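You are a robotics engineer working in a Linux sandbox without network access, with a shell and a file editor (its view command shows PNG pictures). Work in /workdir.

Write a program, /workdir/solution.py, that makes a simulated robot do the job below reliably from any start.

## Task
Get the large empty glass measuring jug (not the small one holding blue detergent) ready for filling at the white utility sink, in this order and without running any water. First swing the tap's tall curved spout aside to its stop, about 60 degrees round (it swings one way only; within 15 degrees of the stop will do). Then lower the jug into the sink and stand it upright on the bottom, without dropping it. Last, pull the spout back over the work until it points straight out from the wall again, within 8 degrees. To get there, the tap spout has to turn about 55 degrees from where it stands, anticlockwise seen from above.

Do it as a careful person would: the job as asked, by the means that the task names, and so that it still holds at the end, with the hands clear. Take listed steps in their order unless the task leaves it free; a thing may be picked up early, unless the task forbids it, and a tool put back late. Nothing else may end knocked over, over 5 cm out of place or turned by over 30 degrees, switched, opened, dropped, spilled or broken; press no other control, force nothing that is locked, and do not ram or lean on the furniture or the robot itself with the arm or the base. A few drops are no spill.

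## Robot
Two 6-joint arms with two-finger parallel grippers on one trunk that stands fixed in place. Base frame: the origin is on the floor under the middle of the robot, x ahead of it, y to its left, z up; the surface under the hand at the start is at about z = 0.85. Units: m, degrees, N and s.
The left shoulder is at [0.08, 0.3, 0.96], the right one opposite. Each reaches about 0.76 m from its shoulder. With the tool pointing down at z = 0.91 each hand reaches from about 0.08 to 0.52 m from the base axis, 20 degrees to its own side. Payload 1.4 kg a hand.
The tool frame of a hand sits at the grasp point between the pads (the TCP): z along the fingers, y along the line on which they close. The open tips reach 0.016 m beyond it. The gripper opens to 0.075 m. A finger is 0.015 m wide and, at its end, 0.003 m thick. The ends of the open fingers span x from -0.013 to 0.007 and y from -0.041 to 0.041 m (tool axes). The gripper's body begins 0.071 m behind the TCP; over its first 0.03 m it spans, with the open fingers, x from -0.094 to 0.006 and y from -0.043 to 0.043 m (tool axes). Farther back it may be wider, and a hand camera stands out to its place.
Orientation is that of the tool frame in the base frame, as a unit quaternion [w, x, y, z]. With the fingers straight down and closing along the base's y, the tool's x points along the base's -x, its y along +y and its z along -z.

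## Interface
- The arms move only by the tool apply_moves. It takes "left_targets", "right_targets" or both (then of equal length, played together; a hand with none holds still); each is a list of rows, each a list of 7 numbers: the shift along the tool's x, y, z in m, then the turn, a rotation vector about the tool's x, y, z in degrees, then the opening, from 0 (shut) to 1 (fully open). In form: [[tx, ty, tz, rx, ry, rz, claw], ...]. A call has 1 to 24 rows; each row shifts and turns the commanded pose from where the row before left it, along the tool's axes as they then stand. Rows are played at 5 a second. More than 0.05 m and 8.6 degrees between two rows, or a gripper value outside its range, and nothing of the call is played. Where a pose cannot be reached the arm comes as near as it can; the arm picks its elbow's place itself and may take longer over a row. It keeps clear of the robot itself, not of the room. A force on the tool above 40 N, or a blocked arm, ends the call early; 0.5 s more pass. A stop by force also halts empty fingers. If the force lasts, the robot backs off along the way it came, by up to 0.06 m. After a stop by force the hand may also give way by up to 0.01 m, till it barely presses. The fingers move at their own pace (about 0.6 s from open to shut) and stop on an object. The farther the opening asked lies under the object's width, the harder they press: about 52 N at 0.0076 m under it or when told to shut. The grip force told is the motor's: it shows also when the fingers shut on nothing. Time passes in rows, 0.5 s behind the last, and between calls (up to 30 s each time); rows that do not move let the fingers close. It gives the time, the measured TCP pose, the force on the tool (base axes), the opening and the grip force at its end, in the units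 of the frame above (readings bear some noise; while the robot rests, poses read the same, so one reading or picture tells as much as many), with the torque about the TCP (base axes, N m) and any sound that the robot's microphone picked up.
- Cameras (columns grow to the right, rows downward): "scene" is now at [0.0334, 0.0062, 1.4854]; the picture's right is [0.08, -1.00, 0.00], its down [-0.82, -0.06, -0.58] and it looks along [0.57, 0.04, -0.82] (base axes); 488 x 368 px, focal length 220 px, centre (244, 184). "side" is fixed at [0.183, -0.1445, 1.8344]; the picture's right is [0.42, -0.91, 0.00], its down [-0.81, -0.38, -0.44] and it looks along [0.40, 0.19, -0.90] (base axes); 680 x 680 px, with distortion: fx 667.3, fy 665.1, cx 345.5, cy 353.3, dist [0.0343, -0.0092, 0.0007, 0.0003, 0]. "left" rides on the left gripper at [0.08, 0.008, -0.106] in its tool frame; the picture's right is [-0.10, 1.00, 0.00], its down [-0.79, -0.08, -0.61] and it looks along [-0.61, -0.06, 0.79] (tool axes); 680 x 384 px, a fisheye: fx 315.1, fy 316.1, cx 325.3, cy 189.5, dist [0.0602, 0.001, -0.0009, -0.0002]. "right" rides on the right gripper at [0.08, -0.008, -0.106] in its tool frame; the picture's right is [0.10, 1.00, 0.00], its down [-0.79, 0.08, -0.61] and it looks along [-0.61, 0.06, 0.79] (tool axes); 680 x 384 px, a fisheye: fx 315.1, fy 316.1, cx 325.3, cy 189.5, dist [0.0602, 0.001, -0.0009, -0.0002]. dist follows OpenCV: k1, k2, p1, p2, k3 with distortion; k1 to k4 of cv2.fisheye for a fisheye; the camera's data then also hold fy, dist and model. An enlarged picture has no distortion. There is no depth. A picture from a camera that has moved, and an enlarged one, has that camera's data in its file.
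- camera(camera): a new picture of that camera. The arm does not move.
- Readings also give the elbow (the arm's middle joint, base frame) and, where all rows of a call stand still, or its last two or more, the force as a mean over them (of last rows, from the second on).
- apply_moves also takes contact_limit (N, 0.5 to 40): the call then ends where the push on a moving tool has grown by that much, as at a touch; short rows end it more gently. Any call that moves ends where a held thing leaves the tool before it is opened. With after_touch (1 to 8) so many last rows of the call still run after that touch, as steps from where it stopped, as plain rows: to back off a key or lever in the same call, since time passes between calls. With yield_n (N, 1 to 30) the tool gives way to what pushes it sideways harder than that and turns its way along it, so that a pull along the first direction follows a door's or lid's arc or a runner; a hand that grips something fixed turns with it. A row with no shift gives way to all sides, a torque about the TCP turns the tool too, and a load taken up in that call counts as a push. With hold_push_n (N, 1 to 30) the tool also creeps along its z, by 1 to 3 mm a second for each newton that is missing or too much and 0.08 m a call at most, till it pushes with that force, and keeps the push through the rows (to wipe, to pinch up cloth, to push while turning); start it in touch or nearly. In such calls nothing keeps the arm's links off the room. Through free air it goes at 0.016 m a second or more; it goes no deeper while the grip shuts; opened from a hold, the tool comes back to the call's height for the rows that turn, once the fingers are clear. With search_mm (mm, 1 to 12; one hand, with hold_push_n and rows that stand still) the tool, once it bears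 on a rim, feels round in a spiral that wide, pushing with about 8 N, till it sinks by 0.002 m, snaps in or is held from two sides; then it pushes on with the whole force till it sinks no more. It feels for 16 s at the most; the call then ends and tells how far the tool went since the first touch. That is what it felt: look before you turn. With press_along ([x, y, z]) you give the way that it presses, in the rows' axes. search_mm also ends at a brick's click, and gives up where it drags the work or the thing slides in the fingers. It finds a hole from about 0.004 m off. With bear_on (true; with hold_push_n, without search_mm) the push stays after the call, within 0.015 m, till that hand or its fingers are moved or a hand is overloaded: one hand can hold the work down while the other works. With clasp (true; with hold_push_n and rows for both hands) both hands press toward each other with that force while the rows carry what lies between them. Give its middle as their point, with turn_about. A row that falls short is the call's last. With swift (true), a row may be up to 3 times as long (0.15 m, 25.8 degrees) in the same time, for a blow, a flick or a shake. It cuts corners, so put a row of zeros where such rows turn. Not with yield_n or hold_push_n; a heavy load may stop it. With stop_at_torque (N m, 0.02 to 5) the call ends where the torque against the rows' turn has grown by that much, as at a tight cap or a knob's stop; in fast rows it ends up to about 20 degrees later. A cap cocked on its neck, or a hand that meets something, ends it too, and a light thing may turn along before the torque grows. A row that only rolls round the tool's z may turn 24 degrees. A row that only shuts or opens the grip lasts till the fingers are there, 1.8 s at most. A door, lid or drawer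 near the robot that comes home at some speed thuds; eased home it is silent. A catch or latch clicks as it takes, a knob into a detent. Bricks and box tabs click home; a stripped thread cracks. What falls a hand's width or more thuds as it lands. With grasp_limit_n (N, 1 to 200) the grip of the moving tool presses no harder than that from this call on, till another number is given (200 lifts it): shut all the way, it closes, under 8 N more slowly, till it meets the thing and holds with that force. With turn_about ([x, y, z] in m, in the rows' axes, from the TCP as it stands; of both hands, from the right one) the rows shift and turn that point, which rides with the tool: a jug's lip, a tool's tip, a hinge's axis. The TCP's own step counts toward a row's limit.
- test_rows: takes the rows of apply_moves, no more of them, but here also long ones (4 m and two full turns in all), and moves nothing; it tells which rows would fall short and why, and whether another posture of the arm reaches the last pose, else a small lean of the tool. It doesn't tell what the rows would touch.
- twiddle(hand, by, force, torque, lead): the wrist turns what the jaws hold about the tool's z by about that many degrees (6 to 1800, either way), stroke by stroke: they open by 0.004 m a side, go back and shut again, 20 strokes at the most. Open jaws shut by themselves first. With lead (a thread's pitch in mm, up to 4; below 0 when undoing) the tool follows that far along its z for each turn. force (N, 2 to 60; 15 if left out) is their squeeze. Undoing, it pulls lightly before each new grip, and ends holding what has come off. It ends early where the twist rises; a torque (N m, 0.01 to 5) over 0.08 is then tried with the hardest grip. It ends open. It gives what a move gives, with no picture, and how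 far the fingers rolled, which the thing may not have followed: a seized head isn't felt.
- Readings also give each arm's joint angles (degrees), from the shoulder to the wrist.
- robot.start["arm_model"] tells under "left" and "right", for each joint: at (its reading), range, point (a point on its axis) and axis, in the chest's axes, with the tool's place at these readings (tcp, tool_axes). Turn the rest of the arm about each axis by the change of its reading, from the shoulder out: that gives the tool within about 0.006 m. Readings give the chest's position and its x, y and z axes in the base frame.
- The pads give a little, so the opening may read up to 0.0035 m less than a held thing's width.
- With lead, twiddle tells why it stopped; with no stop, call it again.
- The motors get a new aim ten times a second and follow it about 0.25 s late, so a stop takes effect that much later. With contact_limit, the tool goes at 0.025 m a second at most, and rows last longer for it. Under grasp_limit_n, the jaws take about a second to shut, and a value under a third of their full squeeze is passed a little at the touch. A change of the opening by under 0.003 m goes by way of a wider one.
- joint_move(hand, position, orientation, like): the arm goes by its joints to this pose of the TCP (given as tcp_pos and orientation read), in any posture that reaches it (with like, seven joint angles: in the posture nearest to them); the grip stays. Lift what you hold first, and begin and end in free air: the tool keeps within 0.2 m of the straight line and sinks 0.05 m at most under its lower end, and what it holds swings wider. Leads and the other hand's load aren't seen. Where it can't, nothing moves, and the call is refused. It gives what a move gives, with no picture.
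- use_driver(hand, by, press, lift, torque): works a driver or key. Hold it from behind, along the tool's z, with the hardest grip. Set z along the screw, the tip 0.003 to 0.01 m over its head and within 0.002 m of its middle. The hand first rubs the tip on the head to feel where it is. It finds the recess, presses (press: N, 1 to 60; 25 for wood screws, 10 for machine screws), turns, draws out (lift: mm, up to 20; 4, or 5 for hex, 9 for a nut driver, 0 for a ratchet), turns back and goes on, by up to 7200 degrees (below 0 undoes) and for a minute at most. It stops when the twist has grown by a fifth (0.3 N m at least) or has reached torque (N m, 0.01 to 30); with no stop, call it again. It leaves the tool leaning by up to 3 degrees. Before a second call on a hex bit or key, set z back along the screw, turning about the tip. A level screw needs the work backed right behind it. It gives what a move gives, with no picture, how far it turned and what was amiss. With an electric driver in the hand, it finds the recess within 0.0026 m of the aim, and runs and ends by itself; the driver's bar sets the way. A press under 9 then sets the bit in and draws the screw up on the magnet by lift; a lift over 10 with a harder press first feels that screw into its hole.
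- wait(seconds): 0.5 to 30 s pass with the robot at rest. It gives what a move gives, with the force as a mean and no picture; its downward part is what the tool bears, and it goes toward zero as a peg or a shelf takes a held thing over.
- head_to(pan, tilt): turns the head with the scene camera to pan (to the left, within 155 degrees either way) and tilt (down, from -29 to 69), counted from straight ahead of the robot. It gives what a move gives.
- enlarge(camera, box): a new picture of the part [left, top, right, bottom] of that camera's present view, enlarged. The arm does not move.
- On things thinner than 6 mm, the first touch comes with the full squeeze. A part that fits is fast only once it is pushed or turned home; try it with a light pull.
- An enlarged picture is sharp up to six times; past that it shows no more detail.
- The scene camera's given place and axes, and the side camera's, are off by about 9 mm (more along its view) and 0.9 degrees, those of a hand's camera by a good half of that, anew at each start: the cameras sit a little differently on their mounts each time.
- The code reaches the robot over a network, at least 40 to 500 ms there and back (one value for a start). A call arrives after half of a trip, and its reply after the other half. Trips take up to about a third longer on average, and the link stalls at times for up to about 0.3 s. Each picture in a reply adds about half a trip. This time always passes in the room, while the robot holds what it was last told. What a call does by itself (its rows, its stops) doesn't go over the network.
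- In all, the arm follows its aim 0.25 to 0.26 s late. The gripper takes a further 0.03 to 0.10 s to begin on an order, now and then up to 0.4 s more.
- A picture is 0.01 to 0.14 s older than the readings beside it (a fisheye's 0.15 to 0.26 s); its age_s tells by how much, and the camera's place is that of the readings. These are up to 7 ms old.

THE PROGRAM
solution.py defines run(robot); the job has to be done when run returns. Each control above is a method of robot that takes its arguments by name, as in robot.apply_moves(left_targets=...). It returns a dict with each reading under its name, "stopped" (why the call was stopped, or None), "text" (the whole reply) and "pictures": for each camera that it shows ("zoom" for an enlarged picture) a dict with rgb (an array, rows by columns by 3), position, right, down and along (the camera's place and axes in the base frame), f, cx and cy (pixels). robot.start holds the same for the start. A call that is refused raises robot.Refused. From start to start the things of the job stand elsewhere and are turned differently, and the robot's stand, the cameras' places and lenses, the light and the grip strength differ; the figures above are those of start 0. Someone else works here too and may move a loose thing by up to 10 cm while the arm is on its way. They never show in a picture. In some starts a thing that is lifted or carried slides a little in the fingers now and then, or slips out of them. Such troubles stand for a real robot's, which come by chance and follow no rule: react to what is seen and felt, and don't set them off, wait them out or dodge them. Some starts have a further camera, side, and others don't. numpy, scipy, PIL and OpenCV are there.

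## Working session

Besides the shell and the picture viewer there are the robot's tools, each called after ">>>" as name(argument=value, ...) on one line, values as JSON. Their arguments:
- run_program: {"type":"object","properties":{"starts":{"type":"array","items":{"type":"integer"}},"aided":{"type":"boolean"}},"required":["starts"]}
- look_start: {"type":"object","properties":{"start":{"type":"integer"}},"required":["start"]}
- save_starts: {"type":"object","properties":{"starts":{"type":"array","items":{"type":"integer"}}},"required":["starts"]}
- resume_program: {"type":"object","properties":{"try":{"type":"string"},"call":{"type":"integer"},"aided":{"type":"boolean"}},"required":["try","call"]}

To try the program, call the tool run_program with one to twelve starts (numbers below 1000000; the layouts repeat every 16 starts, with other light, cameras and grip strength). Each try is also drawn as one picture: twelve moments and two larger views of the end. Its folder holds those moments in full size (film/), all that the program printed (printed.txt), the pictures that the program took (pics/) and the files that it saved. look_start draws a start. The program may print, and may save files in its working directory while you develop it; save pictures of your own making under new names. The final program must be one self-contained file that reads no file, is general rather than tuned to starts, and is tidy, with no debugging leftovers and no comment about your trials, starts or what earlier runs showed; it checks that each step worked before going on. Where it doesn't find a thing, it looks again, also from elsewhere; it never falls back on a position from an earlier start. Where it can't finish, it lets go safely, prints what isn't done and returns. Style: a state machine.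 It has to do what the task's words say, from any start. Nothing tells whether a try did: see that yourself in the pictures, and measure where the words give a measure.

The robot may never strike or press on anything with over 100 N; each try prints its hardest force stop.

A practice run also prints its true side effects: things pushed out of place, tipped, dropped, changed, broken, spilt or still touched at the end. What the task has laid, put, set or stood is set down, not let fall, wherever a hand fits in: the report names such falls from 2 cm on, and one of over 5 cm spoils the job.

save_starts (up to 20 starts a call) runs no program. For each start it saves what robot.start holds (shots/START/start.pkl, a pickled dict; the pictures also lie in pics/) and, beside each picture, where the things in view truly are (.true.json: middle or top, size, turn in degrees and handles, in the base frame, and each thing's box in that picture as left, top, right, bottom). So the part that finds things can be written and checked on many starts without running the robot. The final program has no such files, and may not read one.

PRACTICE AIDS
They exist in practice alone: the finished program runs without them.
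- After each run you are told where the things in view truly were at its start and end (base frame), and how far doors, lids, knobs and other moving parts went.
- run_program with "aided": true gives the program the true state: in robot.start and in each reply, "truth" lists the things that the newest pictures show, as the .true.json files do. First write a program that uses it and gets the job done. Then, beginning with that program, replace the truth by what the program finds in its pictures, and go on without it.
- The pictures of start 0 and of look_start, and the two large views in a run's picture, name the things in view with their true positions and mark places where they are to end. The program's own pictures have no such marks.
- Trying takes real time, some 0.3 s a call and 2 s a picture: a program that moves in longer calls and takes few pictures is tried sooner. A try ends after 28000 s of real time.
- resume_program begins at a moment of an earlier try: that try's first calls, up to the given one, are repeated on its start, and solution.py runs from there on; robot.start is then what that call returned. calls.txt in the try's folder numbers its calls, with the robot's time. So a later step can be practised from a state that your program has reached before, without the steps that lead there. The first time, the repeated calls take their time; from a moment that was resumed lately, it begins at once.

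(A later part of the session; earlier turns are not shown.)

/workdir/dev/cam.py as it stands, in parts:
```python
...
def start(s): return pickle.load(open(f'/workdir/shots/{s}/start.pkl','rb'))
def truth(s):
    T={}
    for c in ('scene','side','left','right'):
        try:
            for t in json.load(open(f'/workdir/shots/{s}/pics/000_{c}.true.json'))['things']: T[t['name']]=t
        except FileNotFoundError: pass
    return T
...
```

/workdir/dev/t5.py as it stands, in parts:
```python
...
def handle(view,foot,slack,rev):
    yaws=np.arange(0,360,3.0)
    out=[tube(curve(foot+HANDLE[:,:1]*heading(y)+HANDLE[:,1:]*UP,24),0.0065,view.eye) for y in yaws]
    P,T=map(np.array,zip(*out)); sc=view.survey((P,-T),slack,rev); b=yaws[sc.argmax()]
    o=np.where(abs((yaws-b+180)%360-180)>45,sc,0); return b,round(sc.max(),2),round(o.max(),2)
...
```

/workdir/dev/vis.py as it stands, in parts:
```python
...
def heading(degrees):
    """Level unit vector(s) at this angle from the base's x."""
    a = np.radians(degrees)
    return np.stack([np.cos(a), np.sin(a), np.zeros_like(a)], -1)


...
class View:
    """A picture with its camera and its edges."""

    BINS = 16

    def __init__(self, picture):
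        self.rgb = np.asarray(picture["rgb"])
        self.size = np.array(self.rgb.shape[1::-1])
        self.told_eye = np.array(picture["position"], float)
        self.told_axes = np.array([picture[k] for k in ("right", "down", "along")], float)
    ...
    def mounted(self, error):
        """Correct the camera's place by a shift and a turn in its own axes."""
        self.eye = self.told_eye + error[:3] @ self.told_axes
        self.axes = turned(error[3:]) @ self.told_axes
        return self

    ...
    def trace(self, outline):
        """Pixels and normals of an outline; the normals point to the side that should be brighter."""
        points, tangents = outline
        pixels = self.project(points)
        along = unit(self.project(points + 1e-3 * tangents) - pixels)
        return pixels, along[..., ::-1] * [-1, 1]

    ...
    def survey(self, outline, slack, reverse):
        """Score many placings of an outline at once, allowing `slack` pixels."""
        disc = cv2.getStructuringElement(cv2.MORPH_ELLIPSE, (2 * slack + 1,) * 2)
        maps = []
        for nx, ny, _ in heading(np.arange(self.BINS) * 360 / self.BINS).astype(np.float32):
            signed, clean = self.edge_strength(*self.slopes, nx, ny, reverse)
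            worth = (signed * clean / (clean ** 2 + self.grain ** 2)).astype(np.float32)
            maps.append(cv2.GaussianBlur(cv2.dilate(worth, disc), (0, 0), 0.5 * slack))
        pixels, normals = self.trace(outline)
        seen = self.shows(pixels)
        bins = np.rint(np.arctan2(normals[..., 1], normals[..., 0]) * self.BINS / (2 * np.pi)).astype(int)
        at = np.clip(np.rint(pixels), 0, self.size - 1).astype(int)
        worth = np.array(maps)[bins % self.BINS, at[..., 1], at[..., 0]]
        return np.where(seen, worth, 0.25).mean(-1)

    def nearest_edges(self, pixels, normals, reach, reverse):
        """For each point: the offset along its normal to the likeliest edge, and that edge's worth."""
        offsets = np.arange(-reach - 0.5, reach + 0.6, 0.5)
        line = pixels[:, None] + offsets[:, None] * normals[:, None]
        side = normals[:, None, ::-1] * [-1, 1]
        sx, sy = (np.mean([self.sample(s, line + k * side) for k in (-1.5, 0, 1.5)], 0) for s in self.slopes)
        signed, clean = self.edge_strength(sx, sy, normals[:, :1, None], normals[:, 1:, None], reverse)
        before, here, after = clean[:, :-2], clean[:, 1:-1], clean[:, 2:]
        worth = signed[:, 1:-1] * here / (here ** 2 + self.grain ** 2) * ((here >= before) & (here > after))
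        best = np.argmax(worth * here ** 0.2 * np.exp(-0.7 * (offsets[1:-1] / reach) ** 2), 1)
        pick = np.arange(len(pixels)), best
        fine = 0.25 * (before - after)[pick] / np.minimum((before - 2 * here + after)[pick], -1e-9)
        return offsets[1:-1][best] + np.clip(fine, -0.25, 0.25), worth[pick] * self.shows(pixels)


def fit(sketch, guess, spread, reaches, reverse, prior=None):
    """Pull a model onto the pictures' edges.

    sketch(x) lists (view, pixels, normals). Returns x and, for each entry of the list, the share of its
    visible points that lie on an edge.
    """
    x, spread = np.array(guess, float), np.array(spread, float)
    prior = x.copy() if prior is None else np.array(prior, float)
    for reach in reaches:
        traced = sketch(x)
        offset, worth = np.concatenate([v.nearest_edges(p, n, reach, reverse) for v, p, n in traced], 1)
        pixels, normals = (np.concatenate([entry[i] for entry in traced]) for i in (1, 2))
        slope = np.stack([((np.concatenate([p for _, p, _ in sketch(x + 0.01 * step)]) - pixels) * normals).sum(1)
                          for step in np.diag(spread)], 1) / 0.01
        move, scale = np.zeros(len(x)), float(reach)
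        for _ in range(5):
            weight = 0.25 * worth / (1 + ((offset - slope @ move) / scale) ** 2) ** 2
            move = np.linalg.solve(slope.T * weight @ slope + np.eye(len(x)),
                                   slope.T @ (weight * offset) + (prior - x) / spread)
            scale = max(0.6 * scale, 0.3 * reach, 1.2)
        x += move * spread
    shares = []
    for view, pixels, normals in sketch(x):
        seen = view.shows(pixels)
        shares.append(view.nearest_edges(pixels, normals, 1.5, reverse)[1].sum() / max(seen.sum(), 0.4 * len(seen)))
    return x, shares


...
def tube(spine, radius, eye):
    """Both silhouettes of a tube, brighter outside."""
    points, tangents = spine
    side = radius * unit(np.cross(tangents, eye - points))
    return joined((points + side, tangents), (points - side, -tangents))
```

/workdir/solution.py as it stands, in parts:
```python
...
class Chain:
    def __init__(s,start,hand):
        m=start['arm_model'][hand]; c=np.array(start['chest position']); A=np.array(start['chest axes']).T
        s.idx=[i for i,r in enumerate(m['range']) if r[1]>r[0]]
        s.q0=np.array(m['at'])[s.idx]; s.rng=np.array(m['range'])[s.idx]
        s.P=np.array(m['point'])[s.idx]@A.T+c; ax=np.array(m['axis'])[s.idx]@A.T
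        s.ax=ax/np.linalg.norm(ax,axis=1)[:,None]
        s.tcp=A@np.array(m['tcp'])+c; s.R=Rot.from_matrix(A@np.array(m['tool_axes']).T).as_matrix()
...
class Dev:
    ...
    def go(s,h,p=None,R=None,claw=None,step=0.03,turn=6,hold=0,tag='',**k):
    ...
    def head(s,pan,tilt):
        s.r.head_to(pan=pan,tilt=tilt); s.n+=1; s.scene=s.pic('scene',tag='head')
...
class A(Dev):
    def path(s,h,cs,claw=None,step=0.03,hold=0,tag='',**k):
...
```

```bash
cd /workdir && mkdir -p src && cat > src/1_edges.py <<'E'
"""Make the large measuring jug ready for filling at the utility sink.

The spout is swung aside, the jug is stood on the bottom of the sink and the spout is pulled back. Everything is
found by fitting outlines to the pictures. The jug is carried by a pinch on its rim; only the left arm reaches down
into the sink, so the right one first brings the jug to the worktop's near corner where that is needed.
"""
from collections import Counter, namedtuple

import cv2
import numpy as np
from scipy.spatial.transform import Rotation

# ---------------------------------------------------------------- geometry

UP = np.array([0.0, 0.0, 1.0])


def unit(v):
    return v / (np.linalg.norm(v, axis=-1, keepdims=True) + 1e-12)


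def heading(degrees):
    """Level unit vector(s) at this angle from the base's x."""
    a = np.radians(degrees)
    return np.stack([np.cos(a), np.sin(a), np.zeros_like(a)], -1)


def bearing(v):
    return np.degrees(np.arctan2(v[..., 1], v[..., 0]))


def turned(rotation_vector):
    return Rotation.from_rotvec(np.asarray(rotation_vector, float), degrees=True).as_matrix()


def grid(*axes):
    return np.stack(np.meshgrid(*axes, indexing="ij"), -1).reshape(-1, len(axes))


def curve(corners, count):
    """An outline: evenly spaced points and tangents. Seen from above, the brighter side is on the right."""
    corners = np.asarray(corners, float)
    run = np.r_[0, np.cumsum(np.linalg.norm(np.diff(corners, axis=0), axis=1))]
    at = (np.arange(count) + 0.5) * run[-1] / count
    ahead, behind = (np.stack([np.interp(at + d, run, c) for c in corners.T], -1) for d in (5e-4, -5e-4))
    return (ahead + behind) / 2, unit(ahead - behind)


def joined(*outlines):
    return tuple(np.concatenate(part, -2) for part in zip(*outlines))


def tube(spine, radius, eye):
    """Both silhouettes of a tube, brighter outside."""
    points, tangents = spine
    side = radius * unit(np.cross(tangents, eye - points))
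    return joined((points + side, tangents), (points - side, -tangents))


# ---------------------------------------------------------------- edges in pictures

class View:
    """A picture with its camera and its edges."""

    BINS = 16

    def __init__(self, picture, mount=np.zeros(6)):
        self.rgb = np.asarray(picture["rgb"])
        self.size = np.array(self.rgb.shape[1::-1])
        self.told_eye = np.array(picture["position"], float)
        self.told_axes = np.array([picture[k] for k in ("right", "down", "along")], float)
        self.focal = np.array([picture["f"], picture.get("fy", picture["f"])], float)
        self.centre = np.array([picture["cx"], picture["cy"]], float) - 0.5
        self.fisheye = picture["dist"] if picture.get("model") == "fisheye" else None
        self.mounted(mount)
        log = cv2.GaussianBlur(np.log(self.rgb.astype(np.float32) + 25), (0, 0), 1.0)
        self.slopes = [cv2.Sobel(log, -1, dx, 1 - dx, scale=1 / 8) for dx in (1, 0)]
        self.steepness = np.sqrt((self.slopes[0] ** 2 + self.slopes[1] ** 2).mean(-1))
        self.grain = 0.003 + 1.5 * float(np.percentile(self.steepness, 35))

    def mounted(self, error):
        """Correct the camera's place by a shift and a turn in its own axes."""
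        self.eye = self.told_eye + error[:3] @ self.told_axes
        self.axes = turned(error[3:]) @ self.told_axes
        return self

    def project(self, points):
        local = (points - self.eye) @ self.axes.T
        flat, depth = local[..., :2], local[..., 2:]
        if self.fisheye is None:
            return self.centre + self.focal * flat / np.maximum(depth, 1e-3)
        angle = np.arctan2(np.linalg.norm(flat, axis=-1, keepdims=True), depth)
        bent = angle * (1 + sum(k * angle ** (2 * i + 2) for i, k in enumerate(self.fisheye)))
        return self.centre + self.focal * unit(flat) * bent

    def pixels_per_metre(self, points):
        return self.focal[0] / np.maximum((points - self.eye) @ self.axes[2], 0.05)

    def trace(self, outline):
        """Pixels and normals of an outline; the normals point to the side that should be brighter."""
        points, tangents = outline
        pixels = self.project(points)
        along = unit(self.project(points + 1e-3 * tangents) - pixels)
        return pixels, along[..., ::-1] * [-1, 1]

    def shows(self, pixels):
        return np.all((pixels >= 2) & (pixels < self.size - 3), -1)

    @staticmethod
    def sample(image, pixels):
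        at = pixels.astype(np.float32)
        return cv2.remap(image, at[..., 0], at[..., 1], cv2.INTER_LINEAR, borderMode=cv2.BORDER_REPLICATE)

    def edge(self, sx, sy, nx, ny, reverse):
        """Strength and worth (0 to 1) of an edge across a normal; `reverse` weighs one that darkens along it."""
        across, along = sx * nx + sy * ny, sx * ny - sy * nx
        strength = np.maximum(np.sqrt((across ** 2).mean(-1)) - 1.5 * np.sqrt((along ** 2).mean(-1)), 0)
        return strength, np.where(across.sum(-1) > 0, 1.0, reverse) / (1 + (self.grain / (strength + 1e-6)) ** 2)

    def survey(self, outline, slack, reverse):
        """Score many placings of an outline at once, allowing `slack` pixels."""
        disc = cv2.getStructuringElement(cv2.MORPH_ELLIPSE, (2 * slack + 1,) * 2)
        maps = []
        for nx, ny, _ in heading(np.arange(self.BINS) * 360 / self.BINS).astype(np.float32):
            worth = self.edge(*self.slopes, nx, ny, reverse)[1].astype(np.float32)
            maps.append(cv2.GaussianBlur(cv2.dilate(worth, disc), (0, 0), 0.5 * slack))
        pixels, normals = self.trace(outline)
        bins = np.rint(bearing(normals) * self.BINS / 360).astype(int) % self.BINS
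        at = np.clip(np.rint(pixels), 0, self.size - 1).astype(int)
        return np.where(self.shows(pixels), np.array(maps)[bins, at[..., 1], at[..., 0]], 0.25).mean(-1)

    def nearest_edges(self, pixels, normals, reach):
        """For each point: the offset along its normal to the likeliest edge, and that edge's worth."""
        offsets = np.arange(-reach - 0.5, reach + 0.6, 0.5)
        line = pixels[:, None] + offsets[:, None] * normals[:, None]
        side = normals[:, None, ::-1] * [-1, 1]
        sx, sy = (np.mean([self.sample(s, line + k * side) for k in (-1.5, 0, 1.5)], 0) for s in self.slopes)
        strength, worth = self.edge(sx, sy, normals[:, :1, None], normals[:, 1:, None], 0.4)
        before, here, after = strength[:, :-2], strength[:, 1:-1], strength[:, 2:]
        worth = worth[:, 1:-1] * ((here >= before) & (here > after))
        best = np.argmax(worth * here ** 0.2 * np.exp(-0.7 * (offsets[1:-1] / reach) ** 2), 1)
        pick = np.arange(len(pixels)), best
        fine = 0.25 * (before - after)[pick] / np.minimum((before - 2 * here + after)[pick], -1e-9)
        return offsets[1:-1][best] + np.clip(fine, -0.25, 0.25), worth[pick] * self.shows(pixels)


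def fit(sketch, guess, spread, reaches, prior=None):
    """Pull a model onto the pictures' edges.

    sketch(x) lists pairs of a view and an outline. Returns x and, for each pair, the share of the outline
    that lies on an edge.
    """
    def traced(x):
        return [(view, *view.trace(outline)) for view, outline in sketch(x)]

    x, spread = np.array(guess, float), np.array(spread, float)
    prior = x.copy() if prior is None else prior
    for reach in reaches:
        now = traced(x)
        offset, worth = np.concatenate([view.nearest_edges(p, n, reach) for view, p, n in now], 1)
        pixels, normals = (np.concatenate([entry[i] for entry in now]) for i in (1, 2))
        moved = [np.concatenate([p for _, p, _ in traced(x + 0.01 * step)]) for step in np.diag(spread)]
        slope = np.stack([((p - pixels) * normals).sum(1) / 0.01 for p in moved], 1)
        move, scale = np.zeros(len(x)), float(reach)
        for _ in range(5):
            weight = 0.25 * worth / (1 + ((offset - slope @ move) / scale) ** 2) ** 2
            move = np.linalg.solve(slope.T * weight @ slope + np.eye(len(x)),
                                   slope.T @ (weight * offset) + (prior - x) / spread)
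            scale = max(0.6 * scale, 0.3 * reach, 1.2)
        x += move * spread
    return x, [view.nearest_edges(p, n, 1.5)[1].sum() / max(view.shows(p).sum(), 0.6 * len(p))
               for view, p, n in traced(x)]
E
cat > src/2_shapes.py <<'E'


# ---------------------------------------------------------------- the shapes of things

WORKTOP_Z, RIM_Z, BASIN_Z = 0.85, 0.86, 0.55
WORKTOP_FRONT, WORKTOP_BACK, WORKTOP_LEFT = -0.2417, 0.327, -0.370
SINK_HALF = np.array([0.2447, 0.28])
SPOUT_PIVOT, SPOUT_REACH, SPOUT_RADIUS, SPOUT_BEND_Z = 0.3018, 0.19, 0.0112, 1.1137
JUG_RADIUS, JUG_HEIGHT = 0.05, 0.13
HANDLE = np.array([[0.052, 0.112], [0.078, 0.109], [0.086, 0.1], [0.086, 0.047], [0.078, 0.039], [0.052, 0.034]])


def rounded_box(half, radius, z):
    arcs = [np.r_[(half - radius) * sign, z] + radius * heading(90 * i + np.linspace(0, 90, 6))
            for i, sign in enumerate([(1, 1), (-1, 1), (-1, -1), (1, -1)])]
    return np.vstack(arcs + [arcs[0][:1]])


FURNITURE = joined(
    curve(rounded_box(SINK_HALF - 0.0084, 0.0273, RIM_Z), 70),
    curve(rounded_box(SINK_HALF, 0.0357, RIM_Z)[18:4:-1], 60),
    curve([[0.26, 0.277, RIM_Z], [0.3513, 0.277, RIM_Z], [0.3513, -0.277, RIM_Z], [0.26, -0.277, RIM_Z]], 30),
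    curve([0.0304, 0, BASIN_Z + 0.002] + 0.0453 * heading(np.linspace(0, 360, 40)), 24),
    curve([[WORKTOP_FRONT, -0.8, WORKTOP_Z], [WORKTOP_FRONT, WORKTOP_LEFT, WORKTOP_Z],
           [WORKTOP_BACK, WORKTOP_LEFT, WORKTOP_Z], [WORKTOP_BACK, -0.8, WORKTOP_Z]], 60))


class Sink:
    """The sink's frame: the origin is on the floor under the basin's middle, x points to the wall."""

    def __init__(self, x, y, yaw):
        self.pose = np.array([x, y, yaw], float)
        self.origin, self.axes = np.array([x, y, 0.0]), turned(yaw * UP).T

    def at(self, local):
        return self.origin + np.asarray(local, float) @ self.axes

    def place(self, outline):
        return self.at(outline[0]), outline[1] @ self.axes

    def outlet(self, swing, z):
        return self.at([SPOUT_PIVOT, 0, z] + SPOUT_REACH * heading(180.0 + swing))

    def spout(self, swing):
        """Centre line of the spout, swung this many degrees from straight out."""
        out, bend = heading(180.0 + swing), np.radians(np.linspace(0, 180, 25))[:, None]
        arc = SPOUT_REACH / 2 * (out * (1 - np.cos(bend)) + UP * np.sin(bend)) + UP * SPOUT_BEND_Z
        spine = np.vstack([UP * 0.96, arc, out * SPOUT_REACH + UP * 1.063]) + [SPOUT_PIVOT, 0, 0]
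        return self.place(curve(spine, 80))

    def worktop_places(self):
        return self.at(grid(np.arange(WORKTOP_FRONT, WORKTOP_BACK, 0.006),
                            np.arange(WORKTOP_LEFT, WORKTOP_LEFT - 0.6, -0.006), [WORKTOP_Z]))

    def basin_places(self):
        return self.at(grid(np.arange(-0.17, 0.18, 0.005), np.arange(-0.2, 0.21, 0.005), [BASIN_Z]))


def jug_outline(foot, eye, count):
    """Outline of an upright jug, or of many: the rim, the sides and the near edge of the foot."""
    foot = np.asarray(foot, float)[..., None, :]
    facing = bearing(eye - foot)
    half = np.degrees(np.arccos(np.minimum(JUG_RADIUS / np.linalg.norm((eye - foot)[..., :2], axis=-1), 1)))
    span = np.linspace(-0.92, 0.92, count)

    def arc(angles, z, way):
        return foot + JUG_RADIUS * heading(angles) + z * UP, way * heading(angles + 90)

    def side(way):
        heights = np.linspace(0.06, 0.94, 3 * count // 4)[:, None] * JUG_HEIGHT * UP
        points = foot + JUG_RADIUS * heading(facing + way * half) + heights
        return points, np.broadcast_to(way * UP, points.shape)

    return joined(arc(facing + 180 + span * (180 - half), JUG_HEIGHT, 1), arc(facing + span * half, JUG_HEIGHT, -1),
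                  side(1), side(-1), arc(facing + span * half, 0, 1))


# ---------------------------------------------------------------- finding things

MOUNT_SPREAD = [0.004, 0.004, 0.007, 0.5, 0.5, 0.5]
Jug = namedtuple("Jug", "foot handle")


def rough_sink(view):
    """The sink's likeliest pose anywhere in front of the robot."""
    places = grid(np.arange(0.4, 0.75, 0.01), np.arange(-0.35, 0.55, 0.01), [0.0])
    found = []
    for yaw in range(-15, 16, 3):
        points, tangents = Sink(0, 0, yaw).place(FURNITURE)
        scores = view.survey((points + places[:, None], tangents), 2, 0.2)
        found.append((scores.max(), *places[scores.argmax(), :2], yaw))
    return Sink(*max(found)[1:])


def fit_sink(rough, views, tap_view):
    """Fit the sink's pose and the head camera's mounting together. Returns both and how well they fit."""
    def sketch(x, views):
        return [(view.mounted(x[3:9]), Sink(*x[:3]).place(FURNITURE)) for view in views]

    def with_spout(x):
        spout = tube(Sink(*x[:3]).spout(x[9]), SPOUT_RADIUS, tap_view.mounted(x[3:9]).eye)
        return sketch(x, views) + [(tap_view, spout)]

    spread, prior = [0.1, 0.1, 5] + MOUNT_SPREAD + [10], np.r_[rough.pose, np.zeros(7)]
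    x, _ = fit(lambda x: sketch(x, views[:2]), prior, spread, (8, 6, 4, 3))
    x, _ = fit(lambda x: sketch(x, views), x, spread, (8, 6, 4, 3, 2), prior)
    x[9] = prior[9] = rough_swing(tap_view.mounted(x[3:9]), Sink(*x[:3]))
    x, shares = fit(with_spout, x, spread, (4, 3, 2, 2), prior)
    return Sink(*x[:3]), x[3:9], min(shares)


def rough_swing(view, sink):
    """The angle at which the spout's silhouette covers most of what glitters against the plain wall."""
    glitter = cv2.GaussianBlur(view.steepness ** 2 / (view.steepness ** 2 + (2.5 * view.grain) ** 2), (0, 0), 1.0)

    def covered(swing):
        spine, cover = sink.spout(swing)[0], np.zeros(glitter.shape, np.uint8)
        for (u, v), scale in zip(view.project(spine), view.pixels_per_metre(spine)):
            cv2.circle(cover, (int(16 * u), int(16 * v)), int(16 * SPOUT_RADIUS * scale), 1, -1, shift=4)
        return (glitter[cover > 0] - 0.3).sum()

    return max(np.arange(-8.0, 69.0, 0.5), key=covered)


def fit_swing(view, sink):
    """The spout's angle from straight out, and how well its outline fits."""
    x, shares = fit(lambda x: [(view, tube(sink.spout(x[0]), SPOUT_RADIUS, view.eye))],
                    [rough_swing(view, sink)], [10], (4, 3, 2))
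    return x[0], shares[0]


def holds_blue(view, foot):
    body = foot + np.linspace(0.01, 0.05, 9)[None, :, None] * UP
    red, _, blue = np.median(view.sample(view.rgb, view.project(body))[0], 0)
    return blue + 10 > 1.4 * (red + 10)


def fit_jug(view, places, slack=2, height_spread=0.002):
    """The foot of the empty jug that fits best among these places, and how well it fits."""
    scores, found = view.survey(jug_outline(places, view.eye, 16), slack, 0.3), []
    for _ in range(4):
        guess = places[scores.argmax()]
        scores[np.linalg.norm(places - guess, axis=1) < 0.02] = 0
        foot, shares = fit(lambda x: [(view, jug_outline(x, view.eye, 32))], guess,
                           [0.02, 0.02, height_spread], (2 * slack, 1.5 * slack, 2))
        found.append((foot, 0 if holds_blue(view, foot) else shares[0]))
    return max(found, key=lambda entry: entry[1])


def handle_direction(view, foot):
    angles = np.arange(0.0, 360.0, 3.0)
    spines = [curve(foot + HANDLE[:, :1] * heading(angle) + HANDLE[:, 1:] * UP, 24) for angle in angles]
    points, tangents = tube(tuple(map(np.array, zip(*spines))), 0.0065, view.eye)
    return angles[view.survey((points, -tangents), 1, 0.6).argmax()]


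def around(point, span, step, heights=(0.0,)):
    shifts = np.arange(-span, span + step / 2, step)
    return point + grid(shifts, shifts, heights)


class Head:
    """The head and its camera."""

    def __init__(self, robot):
        self.robot, self.pose, self.plain, self.mount = robot, None, None, np.zeros(6)

    def turn(self, pan, tilt):
        if self.pose != (pan, tilt):
            self.robot.head_to(pan=pan, tilt=tilt)
            self.pose = (pan, tilt)
            self.plain = View(self.robot.camera(camera="scene")["pictures"]["scene"])

    def close_up(self, point, width):
        """An enlarged view, about `width` metres across at the point."""
        size = self.plain.size
        half = size / 2 * np.clip(width * self.plain.pixels_per_metre(point) / size[0], 1 / 6, 0.9)
        middle = np.clip(self.plain.project(point), half, size - half)
        box = [int(round(edge)) for edge in np.r_[middle - half, middle + half]]
        return View(self.robot.enlarge(camera="scene", box=box)["pictures"]["zoom"], self.mount)
E
cat > src/3_arm.py <<'E'


# ---------------------------------------------------------------- the arms

# An arm's pose is (bearing, radius, height, pitch): the hand points away from the arm's own base axis, pitched
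# up from straight down, and the fingers close level.
BEARING, RADIUS, HEIGHT, PITCH = range(4)
BASES = {"left": np.array([0.06, 0.3, 0.0]), "right": np.array([0.06, -0.3, 0.0])}
PARKS = {"left": np.array([0.0, 0.22, 1.1, 40.0]), "right": np.array([-70.0, 0.28, 1.1, 40.0])}
UPPER_ARM, FOREARM, SHOULDER, HAND = 0.264, 0.252, (0.02, 0.96), (0.24, 0.044)
CLEAR_Z, OPEN = 1.07, 0.95


def shift(radius=0.0, height=0.0, pitch=0.0):
    return np.array([0.0, radius, height, pitch])


def reachable(pose, spare):
    """Whether the wrist gets there with `spare` metres in hand and without bending to its limit."""
    sin, cos = np.sin(np.radians(pose[PITCH])), np.cos(np.radians(pose[PITCH]))
    out = pose[RADIUS] - SHOULDER[0] - HAND[0] * sin + HAND[1] * cos
    up = pose[HEIGHT] - SHOULDER[1] + HAND[0] * cos + HAND[1] * sin
    span = np.hypot(out, up)
    if span > UPPER_ARM + FOREARM - spare:
        return False
    bend = np.arccos(min((span ** 2 + FOREARM ** 2 - UPPER_ARM ** 2) / (2 * span * FOREARM), 1))
    return np.degrees(np.arctan2(up, out) - bend) < pose[PITCH] + 10 - 150 * spare


def within_reach(pose):
    pose = np.array(pose, float)
    while pose[RADIUS] > 0.2 and not reachable(pose, 0.0015):
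        pose[RADIUS] -= 0.001
    return pose


class Arm:
    """One arm. It keeps track of the commanded pose, from which the robot counts its rows."""

    def __init__(self, robot, hand):
        self.robot, self.hand, self.base = robot, hand, BASES[hand]
        self.reply, self.opening = robot.start, 1.0
        self.take_up_reading()

    @property
    def width(self):
        return self.reply[self.hand + "_width"]

    @property
    def read_frame(self):
        w, x, y, z = self.reply[self.hand + "_orientation"]
        return np.array(self.reply[self.hand + "_tcp_pos"], float), Rotation.from_quat([x, y, z, w]).as_matrix()

    @property
    def measured(self):
        position, axes = self.read_frame
        return self.pose_at(position, np.degrees(np.arccos(np.clip(-axes[2, 2], -1, 1))))

    def take_up_reading(self):
        self.command, self.aim = self.read_frame, self.measured

    def pose_at(self, point, pitch):
        return np.array([bearing(point - self.base), np.linalg.norm((point - self.base)[:2]), point[2], pitch])

    def frame(self, pose):
        axes = turned(pose[BEARING] * UP) @ turned([0, -pose[PITCH], 0]) @ np.diag([-1.0, 1.0, -1.0])
        return self.base + pose[RADIUS] * heading(pose[BEARING]) + pose[HEIGHT] * UP, axes

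    def play(self, frames, pause=0, **options):
        """Lead the tool through these frames. False if the robot cut the move short."""
        rows = []
        for goal, goal_axes in frames:
            position, axes = self.command
            turn = Rotation.from_matrix(axes.T @ goal_axes).as_rotvec(degrees=True)
            count = int(max(np.linalg.norm(goal - position) / 0.04, np.linalg.norm(turn) / 8)) + 1
            for _ in range(count):
                rows.append([*map(float, np.r_[(goal - position) @ axes, turn] / count), self.opening])
                axes = axes @ turned(turn / count)
            self.command = goal, goal_axes
        rows += [[0.0] * 6 + [self.opening]] * pause
        for first in range(0, len(rows), 24):
            self.reply = self.robot.apply_moves(**{self.hand + "_targets": rows[first:first + 24]}, **options)
            if self.reply["stopped"] or "out of reach" in self.reply["text"]:
                self.take_up_reading()
                return False
        return True

    def move(self, *poses, step=0.03):
        """Go through these poses, `step` metres a row."""
        frames = []
        for pose in map(within_reach, poses):
            way = pose - self.aim
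            sweep = np.radians(way[BEARING]) * max(pose[RADIUS], self.aim[RADIUS])
            count = int(max(np.linalg.norm([sweep, *way[1:3]]) / step, np.hypot(way[BEARING], way[PITCH]) / 6)) + 1
            frames += [self.frame(within_reach(self.aim + way * (k + 1) / count)) for k in range(count)]
            self.aim = pose
        return self.play(frames)

    def settle(self, pose):
        """Make up for what the soft joints leave between the tool and this pose."""
        miss = np.clip(pose - self.measured, [-2, -0.015, -0.02, 0], [2, 0.015, 0.02, 0])
        return self.move(self.aim + miss, step=0.01)

    def grip(self, opening, **options):
        self.opening = opening
        return self.play([], pause=5 if opening == 0 else 3, **options)

    def rise(self):
        """Go straight up till the hand is clear of all that stands on the worktop."""
        high = self.aim + shift(height=max(CLEAR_Z - self.aim[HEIGHT], 0))
        while high[PITCH] < 90 and not reachable(high, 0.008):
            high[PITCH] += 1
        return self.move(self.aim + shift(height=min(high[HEIGHT] - self.aim[HEIGHT], 0.05)), high)

    def park(self):
        park = PARKS[self.hand]
        drawn_in = np.array([self.aim[BEARING], min(self.aim[RADIUS], 0.4), park[HEIGHT], min(self.aim[PITCH], 65)])
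        arrived = self.move(drawn_in, park)
        if np.any(np.abs(self.measured - park) > [4, 0.02, 0.02, 4]):
            self.take_up_reading()
            arrived = self.move(park)
        return arrived

    def leave_start(self):
        """Lift the hand from wherever it hangs, without turning it, and park it."""
        position, axes = self.command
        self.play([(position + 0.06 * UP, axes)])
        self.aim = self.pose_at(position + 0.06 * UP, self.aim[PITCH])
        high = self.aim + shift(height=0.08)
        while high[PITCH] < 90 and not reachable(high, 0.015):
            high[PITCH] += 1
        self.play([(position + 0.14 * UP, turned([0, self.aim[PITCH] - high[PITCH], 0]) @ axes)])
        self.aim = self.pose_at(self.command[0], high[PITCH])
        return self.move(np.r_[self.aim[:2], 1.1, max(high[PITCH], 45)]) and self.park()

    def view(self):
        return View(self.robot.camera(camera=self.hand)["pictures"][self.hand])


class Carry:
    """One hand's plan for taking the jug by its rim to a new place, on the side away from its handle."""

    WALL = 0.046
    SAG = 0.035

    def __init__(self, arm, jug, goal, clearance):
        self.arm, self.foot, self.goal, self.clearance = arm, jug.foot, goal, clearance
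        self.side = -1 if np.sin(np.radians(jug.handle - bearing(jug.foot - arm.base))) > 0 else 1
        self.gripped_at = None
        for self.pitch in range(35, 80):
            needed = [self.pinch(self.foot), self.hover(), self.lifted(), self.pinch(goal), self.over_goal()]
            self.possible = all(reachable(pose, 0.012) for pose in needed)
            if self.possible:
                break

    def pinch(self, foot):
        """The pose that has the wall of a jug standing there between the fingertips."""
        pose, pitch = self.arm.pose_at(foot, self.pitch), np.radians(self.pitch)
        depth = np.interp(self.pitch, [30, 50, 65], [0.022, 0.016, 0.009])
        behind = (depth + 0.007 * np.sin(pitch)) * np.tan(pitch) + 0.007 * np.cos(pitch)
        ahead = 0.016 * np.sin(pitch) + 0.008 * np.cos(pitch)
        pose[BEARING] += self.side * np.degrees(np.arcsin(self.WALL / pose[RADIUS]))
        pose[RADIUS] = np.sqrt(pose[RADIUS] ** 2 - self.WALL ** 2) + min((behind - ahead) / 2, 0.015)
        return pose + shift(height=JUG_HEIGHT - depth)

    def hover(self):
        return self.pinch(self.foot) + shift(-0.02, 0.05)

    def lifted(self):
        return self.pinch(self.foot) + shift(-0.025, self.clearance + self.sag(self.pinch(self.foot)))

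    def over_goal(self):
        pose = self.pinch(np.r_[self.goal[:2], self.foot[2]])
        return pose + shift(height=self.clearance + self.sag(pose))

    def sag(self, pose):
        return self.SAG * (pose[RADIUS] / 0.65) ** 1.6
E
cat > src/4_job.py <<'E'


# ---------------------------------------------------------------- the job

HEAD_POSES = [(-3, 42), (-28, 50), (22, 50)]
SINK_SEEN, SPOUT_SEEN, JUG_SEEN, JUG_GLIMPSED = 0.4, 0.4, 0.35, 0.3
ASIDE, ASIDE_ENOUGH, BACK, BACK_ENOUGH = 52.0, 46.5, 4.0, 7.0
SPOUT_GRIP_Z, SPOUT_PITCH = 1.089, 103.0
HAND_OVER = [WORKTOP_FRONT + 0.067, WORKTOP_LEFT - 0.067, WORKTOP_Z]
FILLING_PLACE = [0.082, 0.0, BASIN_Z]
STEPS = ("swing the spout aside", "stand the jug in the sink", "pull the spout back")


class Job:
    """A state machine: each state is a method that returns the next one, or None at the end."""

    MOST_VISITS = 10

    def __init__(self, robot):
        self.robot, self.head = robot, Head(robot)
        self.arms = {hand: Arm(robot, hand) for hand in ("right", "left")}
        self.visits, self.steps_done = Counter(), 0
        self.sink = self.carry = None

    def run(self):
        state = self.clear_the_view
        while state:
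            name = state.__name__
            self.visits[name] += 1
            try:
                state = state() if self.visits[name] <= self.MOST_VISITS else self.give_up(f"{name} keeps failing")
            except self.robot.Refused as refusal:
                state = self.give_up(f"the robot refused a call in {name}: {refusal}")

    # -- getting ready

    def clear_the_view(self):
        for arm in self.arms.values():
            if not (arm.leave_start() or arm.rise() and arm.park()):
                return self.give_up(f"the {arm.hand} arm is blocked")
        return self.find_sink

    def find_sink(self):
        """Views from differently turned heads tell the sink's place from the camera's own misalignment."""
        for pose in HEAD_POSES:
            self.head.turn(*pose)
            rough = rough_sink(self.head.plain)
            basin = rough.at([0, 0, 0.8])
            views = [self.head.close_up(basin, 1.1), self.worktop_view(rough)]
            tap_view = self.tap_view(rough)
            for pan, tilt in ((28, 66), (-30, 27)):
                self.head.turn(round(float(bearing(basin))) + pan, tilt)
                views.append(self.head.close_up(basin, 1.2))
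            sink, mount, share = fit_sink(rough, views, tap_view)
            self.note('sink', sink.pose, mount, share)
            if share > SINK_SEEN:
                self.sink, self.head.mount = sink, mount
                return self.spout_aside
        return self.give_up("the sink was not found")

    def worktop_view(self, sink):
        return self.head.close_up(sink.at([0.0, WORKTOP_LEFT - 0.25, 0.88]), 0.9)

    def tap_view(self, sink):
        return self.head.close_up(sink.at([0.23, -0.06, 1.06]), 0.65)

    # -- the spout

    def look_at_spout(self):
        for pose in HEAD_POSES:
            self.head.turn(*pose)
            swing, share = fit_swing(self.tap_view(self.sink), self.sink)
            self.note('spout', swing, share)
            if share > SPOUT_SEEN:
                return swing
        return None

    def stroke_spout(self, start, end, depth):
        """Grip the spout's outlet, `depth` behind the grasp point, lead it along its arc and let go."""
        def holding(arm, swing):
            return arm.pose_at(self.sink.outlet(swing, SPOUT_GRIP_Z), SPOUT_PITCH) + shift(depth)

        arm = min(self.arms.values(), key=lambda arm: max(holding(arm, swing)[RADIUS] for swing in (0, 56)))
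        grip, arm.opening = holding(arm, start), 0.9
        if arm.move(grip + shift(-0.3, pitch=-30), grip + shift(-0.08)) and arm.move(grip, step=0.015):
            arm.grip(0, grasp_limit_n=25)
            self.note('spout grip', arm.width)
            if arm.width > SPOUT_RADIUS:
                arm.move(*(holding(arm, swing) for swing in np.linspace(start, end, int(abs(end - start) / 4) + 2)[1:]))
                self.note('stroke', arm.measured - arm.aim)
                arm.move(arm.measured + shift(height=SPOUT_GRIP_Z - arm.measured[HEIGHT]))
        arm.grip(0.8, grasp_limit_n=200)
        arm.move(arm.aim + shift(-0.1), arm.aim + shift(-0.3, pitch=-30))
        arm.park()

    def spout_aside(self):
        swing, strokes = self.look_at_spout(), self.visits["spout_aside"] - 1
        if swing is None:
            return self.give_up("the spout was not found")
        if swing >= (ASIDE if strokes < 2 else ASIDE_ENOUGH):
            print(f"The spout stands {swing:.0f} degrees aside.")
            self.steps_done = 1
            return self.find_jug
        self.stroke_spout(swing, 66.0, 0.004 if swing < 30 else -0.004)
        return self.spout_aside

    def spout_back(self):
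        swing, strokes = self.look_at_spout(), self.visits["spout_back"] - 1
        if swing is None:
            return self.give_up("the spout was not found")
        if swing <= (BACK if strokes < 2 else BACK_ENOUGH):
            print(f"The spout is back, {abs(swing):.0f} degrees from straight out. The job is done.")
            return None
        self.stroke_spout(swing, -9.0, 0.01)
        return self.spout_back

    # -- the jug

    def look_for_jug(self, view, places):
        """The jug among these places, confirmed in a closer view, or None."""
        foot, share = fit_jug(view, places)
        self.note('jug wide', foot, share)
        if share < JUG_GLIMPSED:
            return None
        view = self.head.close_up(foot + UP * JUG_HEIGHT / 2, 0.5)
        foot, share = fit_jug(view, around(foot, 0.02, 0.004))
        self.note('jug close', foot, share, handle_direction(view, foot))
        return Jug(foot, handle_direction(view, foot)) if share > JUG_SEEN else None

    def look_in_basin(self):
        return self.look_for_jug(self.head.close_up(self.sink.at([0, 0, 0.6]), 0.7), self.sink.basin_places())

    def find_jug(self):
        for pose in HEAD_POSES:
            self.head.turn(*pose)
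            jug = self.look_for_jug(self.worktop_view(self.sink), self.sink.worktop_places())
            if jug:
                return self.plan_carry(jug)
        return self.check_jug

    def plan_carry(self, jug):
        """Straight into the sink if the left hand can hold the jug well, else to the corner first."""
        corner = self.sink.at(HAND_OVER)
        direct = Carry(self.arms["left"], jug, self.sink.at(FILLING_PLACE), 0.045)
        relay = Carry(self.arms["right"], jug, corner, 0.02)
        gain = np.linalg.norm(jug.foot - BASES["left"]) - np.linalg.norm(corner - BASES["left"])
        self.carry = direct if direct.possible and (direct.pitch <= 58 or gain < 0.015) else relay
        self.note('plan', self.carry.arm.hand, self.carry.pitch, self.carry.side, direct.pitch)
        return self.reach_for_jug if self.carry.possible else self.give_up("the jug stands out of reach")

    def reach_for_jug(self):
        arm, hover = self.carry.arm, self.carry.hover()
        arm.opening = OPEN
        above = hover + shift(-0.02, CLEAR_Z - hover[HEIGHT])
        return self.last_look if arm.move(above + shift(-0.08), above, hover) else self.back_off

    def last_look(self):
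        """The jug may have been moved while the hand was on its way."""
        carry = self.carry
        view = self.head.close_up(carry.foot + UP * JUG_HEIGHT / 2, 0.55)
        foot, share = fit_jug(view, around(carry.foot, 0.13, 0.005))
        hand = fit_jug(carry.arm.view(), around(carry.foot, 0.024, 0.004, np.arange(-0.012, 0.013, 0.004)), 4, 0.01)
        self.note('last look', foot, share, hand[0] - carry.foot, hand[1])
        if share > JUG_GLIMPSED:
            still_there = np.linalg.norm(foot - carry.foot) < 0.008
        else:
            still_there = hand[1] > JUG_GLIMPSED
        return self.grip_jug if still_there else self.back_off

    def holding_jug(self):
        return self.carry.arm.opening == 0 and self.carry.arm.width > 0.002

    def grip_jug(self):
        arm, pinch = self.carry.arm, self.carry.pinch(self.carry.foot)
        if not arm.move(pinch, step=0.01) or arm.measured[HEIGHT] > pinch[HEIGHT] + 0.016:
            return self.back_off
        self.note('down', arm.measured - pinch)
        arm.settle(pinch)
        arm.grip(0)
        self.note('shut', arm.measured - pinch, arm.width)
        if not self.holding_jug() or arm.width > 0.015:
            arm.grip(OPEN)
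            return self.back_off
        self.carry.gripped_at = arm.measured
        return self.lift_jug

    def lift_jug(self):
        carry, arm = self.carry, self.carry.arm
        arm.move(arm.aim + shift(-0.006, 0.025), carry.lifted(), step=0.012)
        for _ in range(3):
            missing = carry.gripped_at[HEIGHT] + carry.clearance - arm.measured[HEIGHT]
            self.note('lift', missing, arm.width)
            if not self.holding_jug():
                return self.back_off
            if missing < 0.006:
                return self.carry_jug
            arm.move(arm.aim + shift(-0.003, missing + 0.002), step=0.012)
        return self.put_jug_back

    def carry_jug(self):
        carry, arm = self.carry, self.carry.arm
        arrived = arm.move(carry.over_goal() + shift(height=arm.aim[HEIGHT] - carry.lifted()[HEIGHT]), step=0.025)
        self.note('carried', arm.measured - carry.pinch(carry.goal), arm.width)
        if not self.holding_jug():
            return self.back_off
        return self.set_jug_down if arrived else self.put_jug_back

    def stand_jug(self, foot):
        """Lower the held jug till it stands there and let go. False if it meets something higher up."""
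        arm, pose = self.carry.arm, self.carry.pinch(foot)
        pose[HEIGHT] = self.carry.gripped_at[HEIGHT] + foot[2] - self.carry.foot[2]
        if arm.aim[HEIGHT] > pose[HEIGHT] + 0.1 and not arm.move(pose + shift(height=0.05), step=0.025):
            return False
        arm.move(pose + shift(height=0.005), step=0.008)
        stalls = 0
        for _ in range(8):
            before = arm.measured[HEIGHT]
            arm.move(arm.aim + shift(height=-0.01), step=0.005)
            above = arm.measured[HEIGHT] - pose[HEIGHT]
            stalls = stalls + 1 if before - arm.measured[HEIGHT] < 0.003 else 0
            self.note('lower', above, stalls, arm.width)
            if not self.holding_jug() or stalls > (0 if above < 0.005 else 1):
                break
        if above > 0.03 or not self.holding_jug():
            return False
        arm.move(arm.aim + shift(height=arm.measured[HEIGHT] - 0.004 - arm.aim[HEIGHT]))
        arm.grip(0.6)
        arm.move(arm.aim + shift(height=0.05), step=0.012)
        return True

    def set_jug_down(self):
        if not self.stand_jug(self.carry.goal):
            return self.put_jug_back if self.holding_jug() else self.back_off
        self.withdraw()
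        return self.check_jug if self.carry.goal[2] == BASIN_Z else self.find_jug

    def put_jug_back(self):
        carry, arm = self.carry, self.carry.arm
        arm.move(arm.aim + shift(height=carry.lifted()[HEIGHT] - arm.aim[HEIGHT]), carry.lifted(), step=0.02)
        if self.stand_jug(carry.foot) or not self.holding_jug():
            return self.back_off
        return self.give_up("the jug cannot be set down")

    def withdraw(self):
        self.carry.arm.rise()
        self.carry.arm.park()

    def back_off(self):
        print("The jug is not where the hand expected it; looking again.")
        self.withdraw()
        return self.find_jug

    def check_jug(self):
        for pose in HEAD_POSES:
            self.head.turn(*pose)
            if self.look_in_basin():
                print("The jug stands upright in the sink.")
                self.steps_done = 2
                return self.spout_back
        if self.visits["check_jug"] < 2:
            return self.find_jug
        return self.give_up("no upright jug is seen on the worktop or in the sink")

    # -- when it cannot go on

    def give_up(self, reason):
        try:
            if self.carry and self.holding_jug():
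                self.carry.arm.grip(0.6)
            for arm in self.arms.values():
                arm.rise()
                arm.park()
        except self.robot.Refused:
            pass
        print(f"Stopped: {reason}. Not done: {', '.join(STEPS[self.steps_done:])}.")


def run(robot):
    Job(robot).run()
E
cat > src/9_dev.py <<'E'


import pickle, traceback
np.set_printoptions(precision=3, suppress=True, linewidth=170)
class Proxy:
    def __init__(s, robot):
        s.r = robot; s.start = robot.start; s.Refused = robot.Refused; s.log = []; s.notes = []; s.last = robot.start; s.n = 0
        s.T = {t['name']: t for t in robot.start.get('truth', [])}; s.job = None
    def __getattr__(s, name):
        def call(**k):
            r = getattr(s.r, name)(**k); s.n += 1
            for t in r.get('truth', []): s.T[t['name']] = t
            if name in ('camera', 'enlarge'):
                import sys; f = sys._getframe(1); names = []
                while f and len(names) < 5: names.append(f.f_code.co_name); f = f.f_back
                s.log.append(('/'.join(names), dict(r, last={a: b for a, b in s.last.items() if a != 'pictures'}, T=dict(s.T), n=s.n, mount=s.job.head.mount, sink=s.job.sink and s.job.sink.pose, foot=s.job.carry and s.job.carry.foot)))
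            else:
                s.last = r
                extra = [l for l in r['text'].split('\n') if not l.startswith(('left_', 'right_', 'chest', 'head', 'time_s', 'left joints', 'right joints'))]
                if r['stopped'] or extra: s.notes.append(f"{s.n} !! {r['stopped']} {extra}")
            return r
        return call
def note(self, tag, *a):
    p = self.robot; j = p.T.get('measuring jug'); tr = ''
    if j and tag.startswith(('jug', 'last')): tr = f" | err {1000*(a[0] - (np.array(j['centre']) - 0.022 * heading(float(j['yaw'])) - UP * 0.065))} yaw {j['yaw']} tilt {j['tilt']}"
    if 'tap spout' in p.T and tag == 'spout': tr = f" | {p.T['tap spout']['now']}"
    if 'tap spout' in p.T and tag == 'sink': tr = f" | err {1000*(a[0] - [0.5712, p.T['tap spout']['pivot'][1], 0])}"
    p.notes.append(f"{p.n} t{p.last['time_s']:.0f} {tag} " + ' '.join(f'{x:.3f}' if isinstance(x, float) else str(x) for x in a) + tr)
Job.note = note
def run(robot):
    p = Proxy(robot); p.job = Job(p)
    try: p.job.run()
    except Exception: print(traceback.format_exc())
    pickle.dump(p.log, open('log.pkl', 'wb')); open('notes.txt', 'w').write('\n'.join(p.notes) + '\n')
E
cat src/[1-4]*.py src/9_dev.py > solution.py && python -c "
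import solution as s, numpy as np, sys
sys.path.insert(0,'dev'); import cam
class R: start=cam.start(0)
for ys in (.12,.17,.22,.27):
    k=s.Sink(.5712,ys,0); L=s.Arm(R,'left'); Rr=s.Arm(R,'right')
    c=s.Carry(L,s.Jug(k.at(s.HAND_OVER),0),k.at(s.FILLING_PLACE),.045); print(ys,c.pitch,c.possible,c.pinch(c.foot),c.lifted(),c.over_goal())
for x in (.35,.45,.55,.65,.7,.73,.76):
    c=s.Carry(Rr,s.Jug(np.array([x,-.4,.85]),0),k.at(s.HAND_OVER),.02); print(x,c.pitch,c.possible,c.pinch(c.foot),c.lifted())
print(s.within_reach([0,.78,1.089,103]))
"
```

```text
0.12 72 True [-65.146   0.716   0.971  72.   ] [-65.146   0.691   1.057  72.   ] [-21.135   0.633   1.05   72.   ]
0.17 60 True [-63.313   0.666   0.969  60.   ] [-63.313   0.641   1.05   60.   ] [-16.705   0.613   1.046  60.   ]
0.22 51 True [-61.218   0.622   0.964  51.   ] [-61.218   0.597   1.042  51.   ] [-12.088   0.603   1.041  51.   ]
0.27 50 True [-58.809   0.58    0.964  50.   ] [-58.809   0.555   1.038  50.   ] [-7.337  0.598  1.04  50.   ]
0.35 35 True [-27.65    0.307   0.96   35.   ] [-27.65    0.282   0.99   35.   ]
0.45 35 True [-20.942   0.404   0.96   35.   ] [-20.942   0.379   0.996  35.   ]
0.55 35 True [-16.812   0.502   0.96   35.   ] [-16.812   0.477   1.003  35.   ]
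0.65 43 True [-14.028   0.601   0.962  43.   ] [-14.028   0.576   1.013  43.   ]
0.7 54 True [-12.953   0.653   0.966  54.   ] [-12.953   0.628   1.021  54.   ]
0.73 61 True [-12.383   0.684   0.969  61.   ] [-12.383   0.659   1.027  61.   ]
0.76 72 True [-11.86    0.721   0.971  72.   ] [-11.86    0.696   1.032  72.   ]
[  0.      0.764   1.089 103.   ]
```

```bash
cd /workdir && sed -i 's/HAND_OVER = .*/HAND_OVER = [WORKTOP_FRONT + 0.061, WORKTOP_LEFT - 0.061, WORKTOP_Z]/' src/4_job.py && cat src/[1-4]*.py src/9_dev.py > solution.py && python -c "
import sys; sys.path.insert(0,'dev'); import cam
for s in range(16):
    T=cam.truth(s); print(s,T['tap spout']['pivot'][1],T['measuring jug']['centre'][:2],T['measuring jug']['yaw'])"
```

```text
0 0.22 [0.427, -0.293] -146.0
1 0.22 [0.576, -0.315] -23.0
2 0.27 [0.49, -0.209] 100.0
3 0.27 [0.674, -0.21] -13.0
4 0.17 [0.669, -0.387] 6.0
5 0.22 [0.429, -0.212] 125.0
6 0.17 [0.65, -0.333] 73.0
7 0.22 [0.493, -0.327] 74.0
8 0.17 [0.511, -0.365] 135.0
9 0.17 [0.557, -0.361] -113.0
10 0.17 [0.483, -0.343] 159.0
11 0.17 [0.578, -0.35] -108.0
12 0.17 [0.535, -0.316] -95.0
13 0.12 [0.506, -0.323] -136.0
14 0.22 [0.588, -0.277] 125.0
15 0.17 [0.539, -0.272] -163.0
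```

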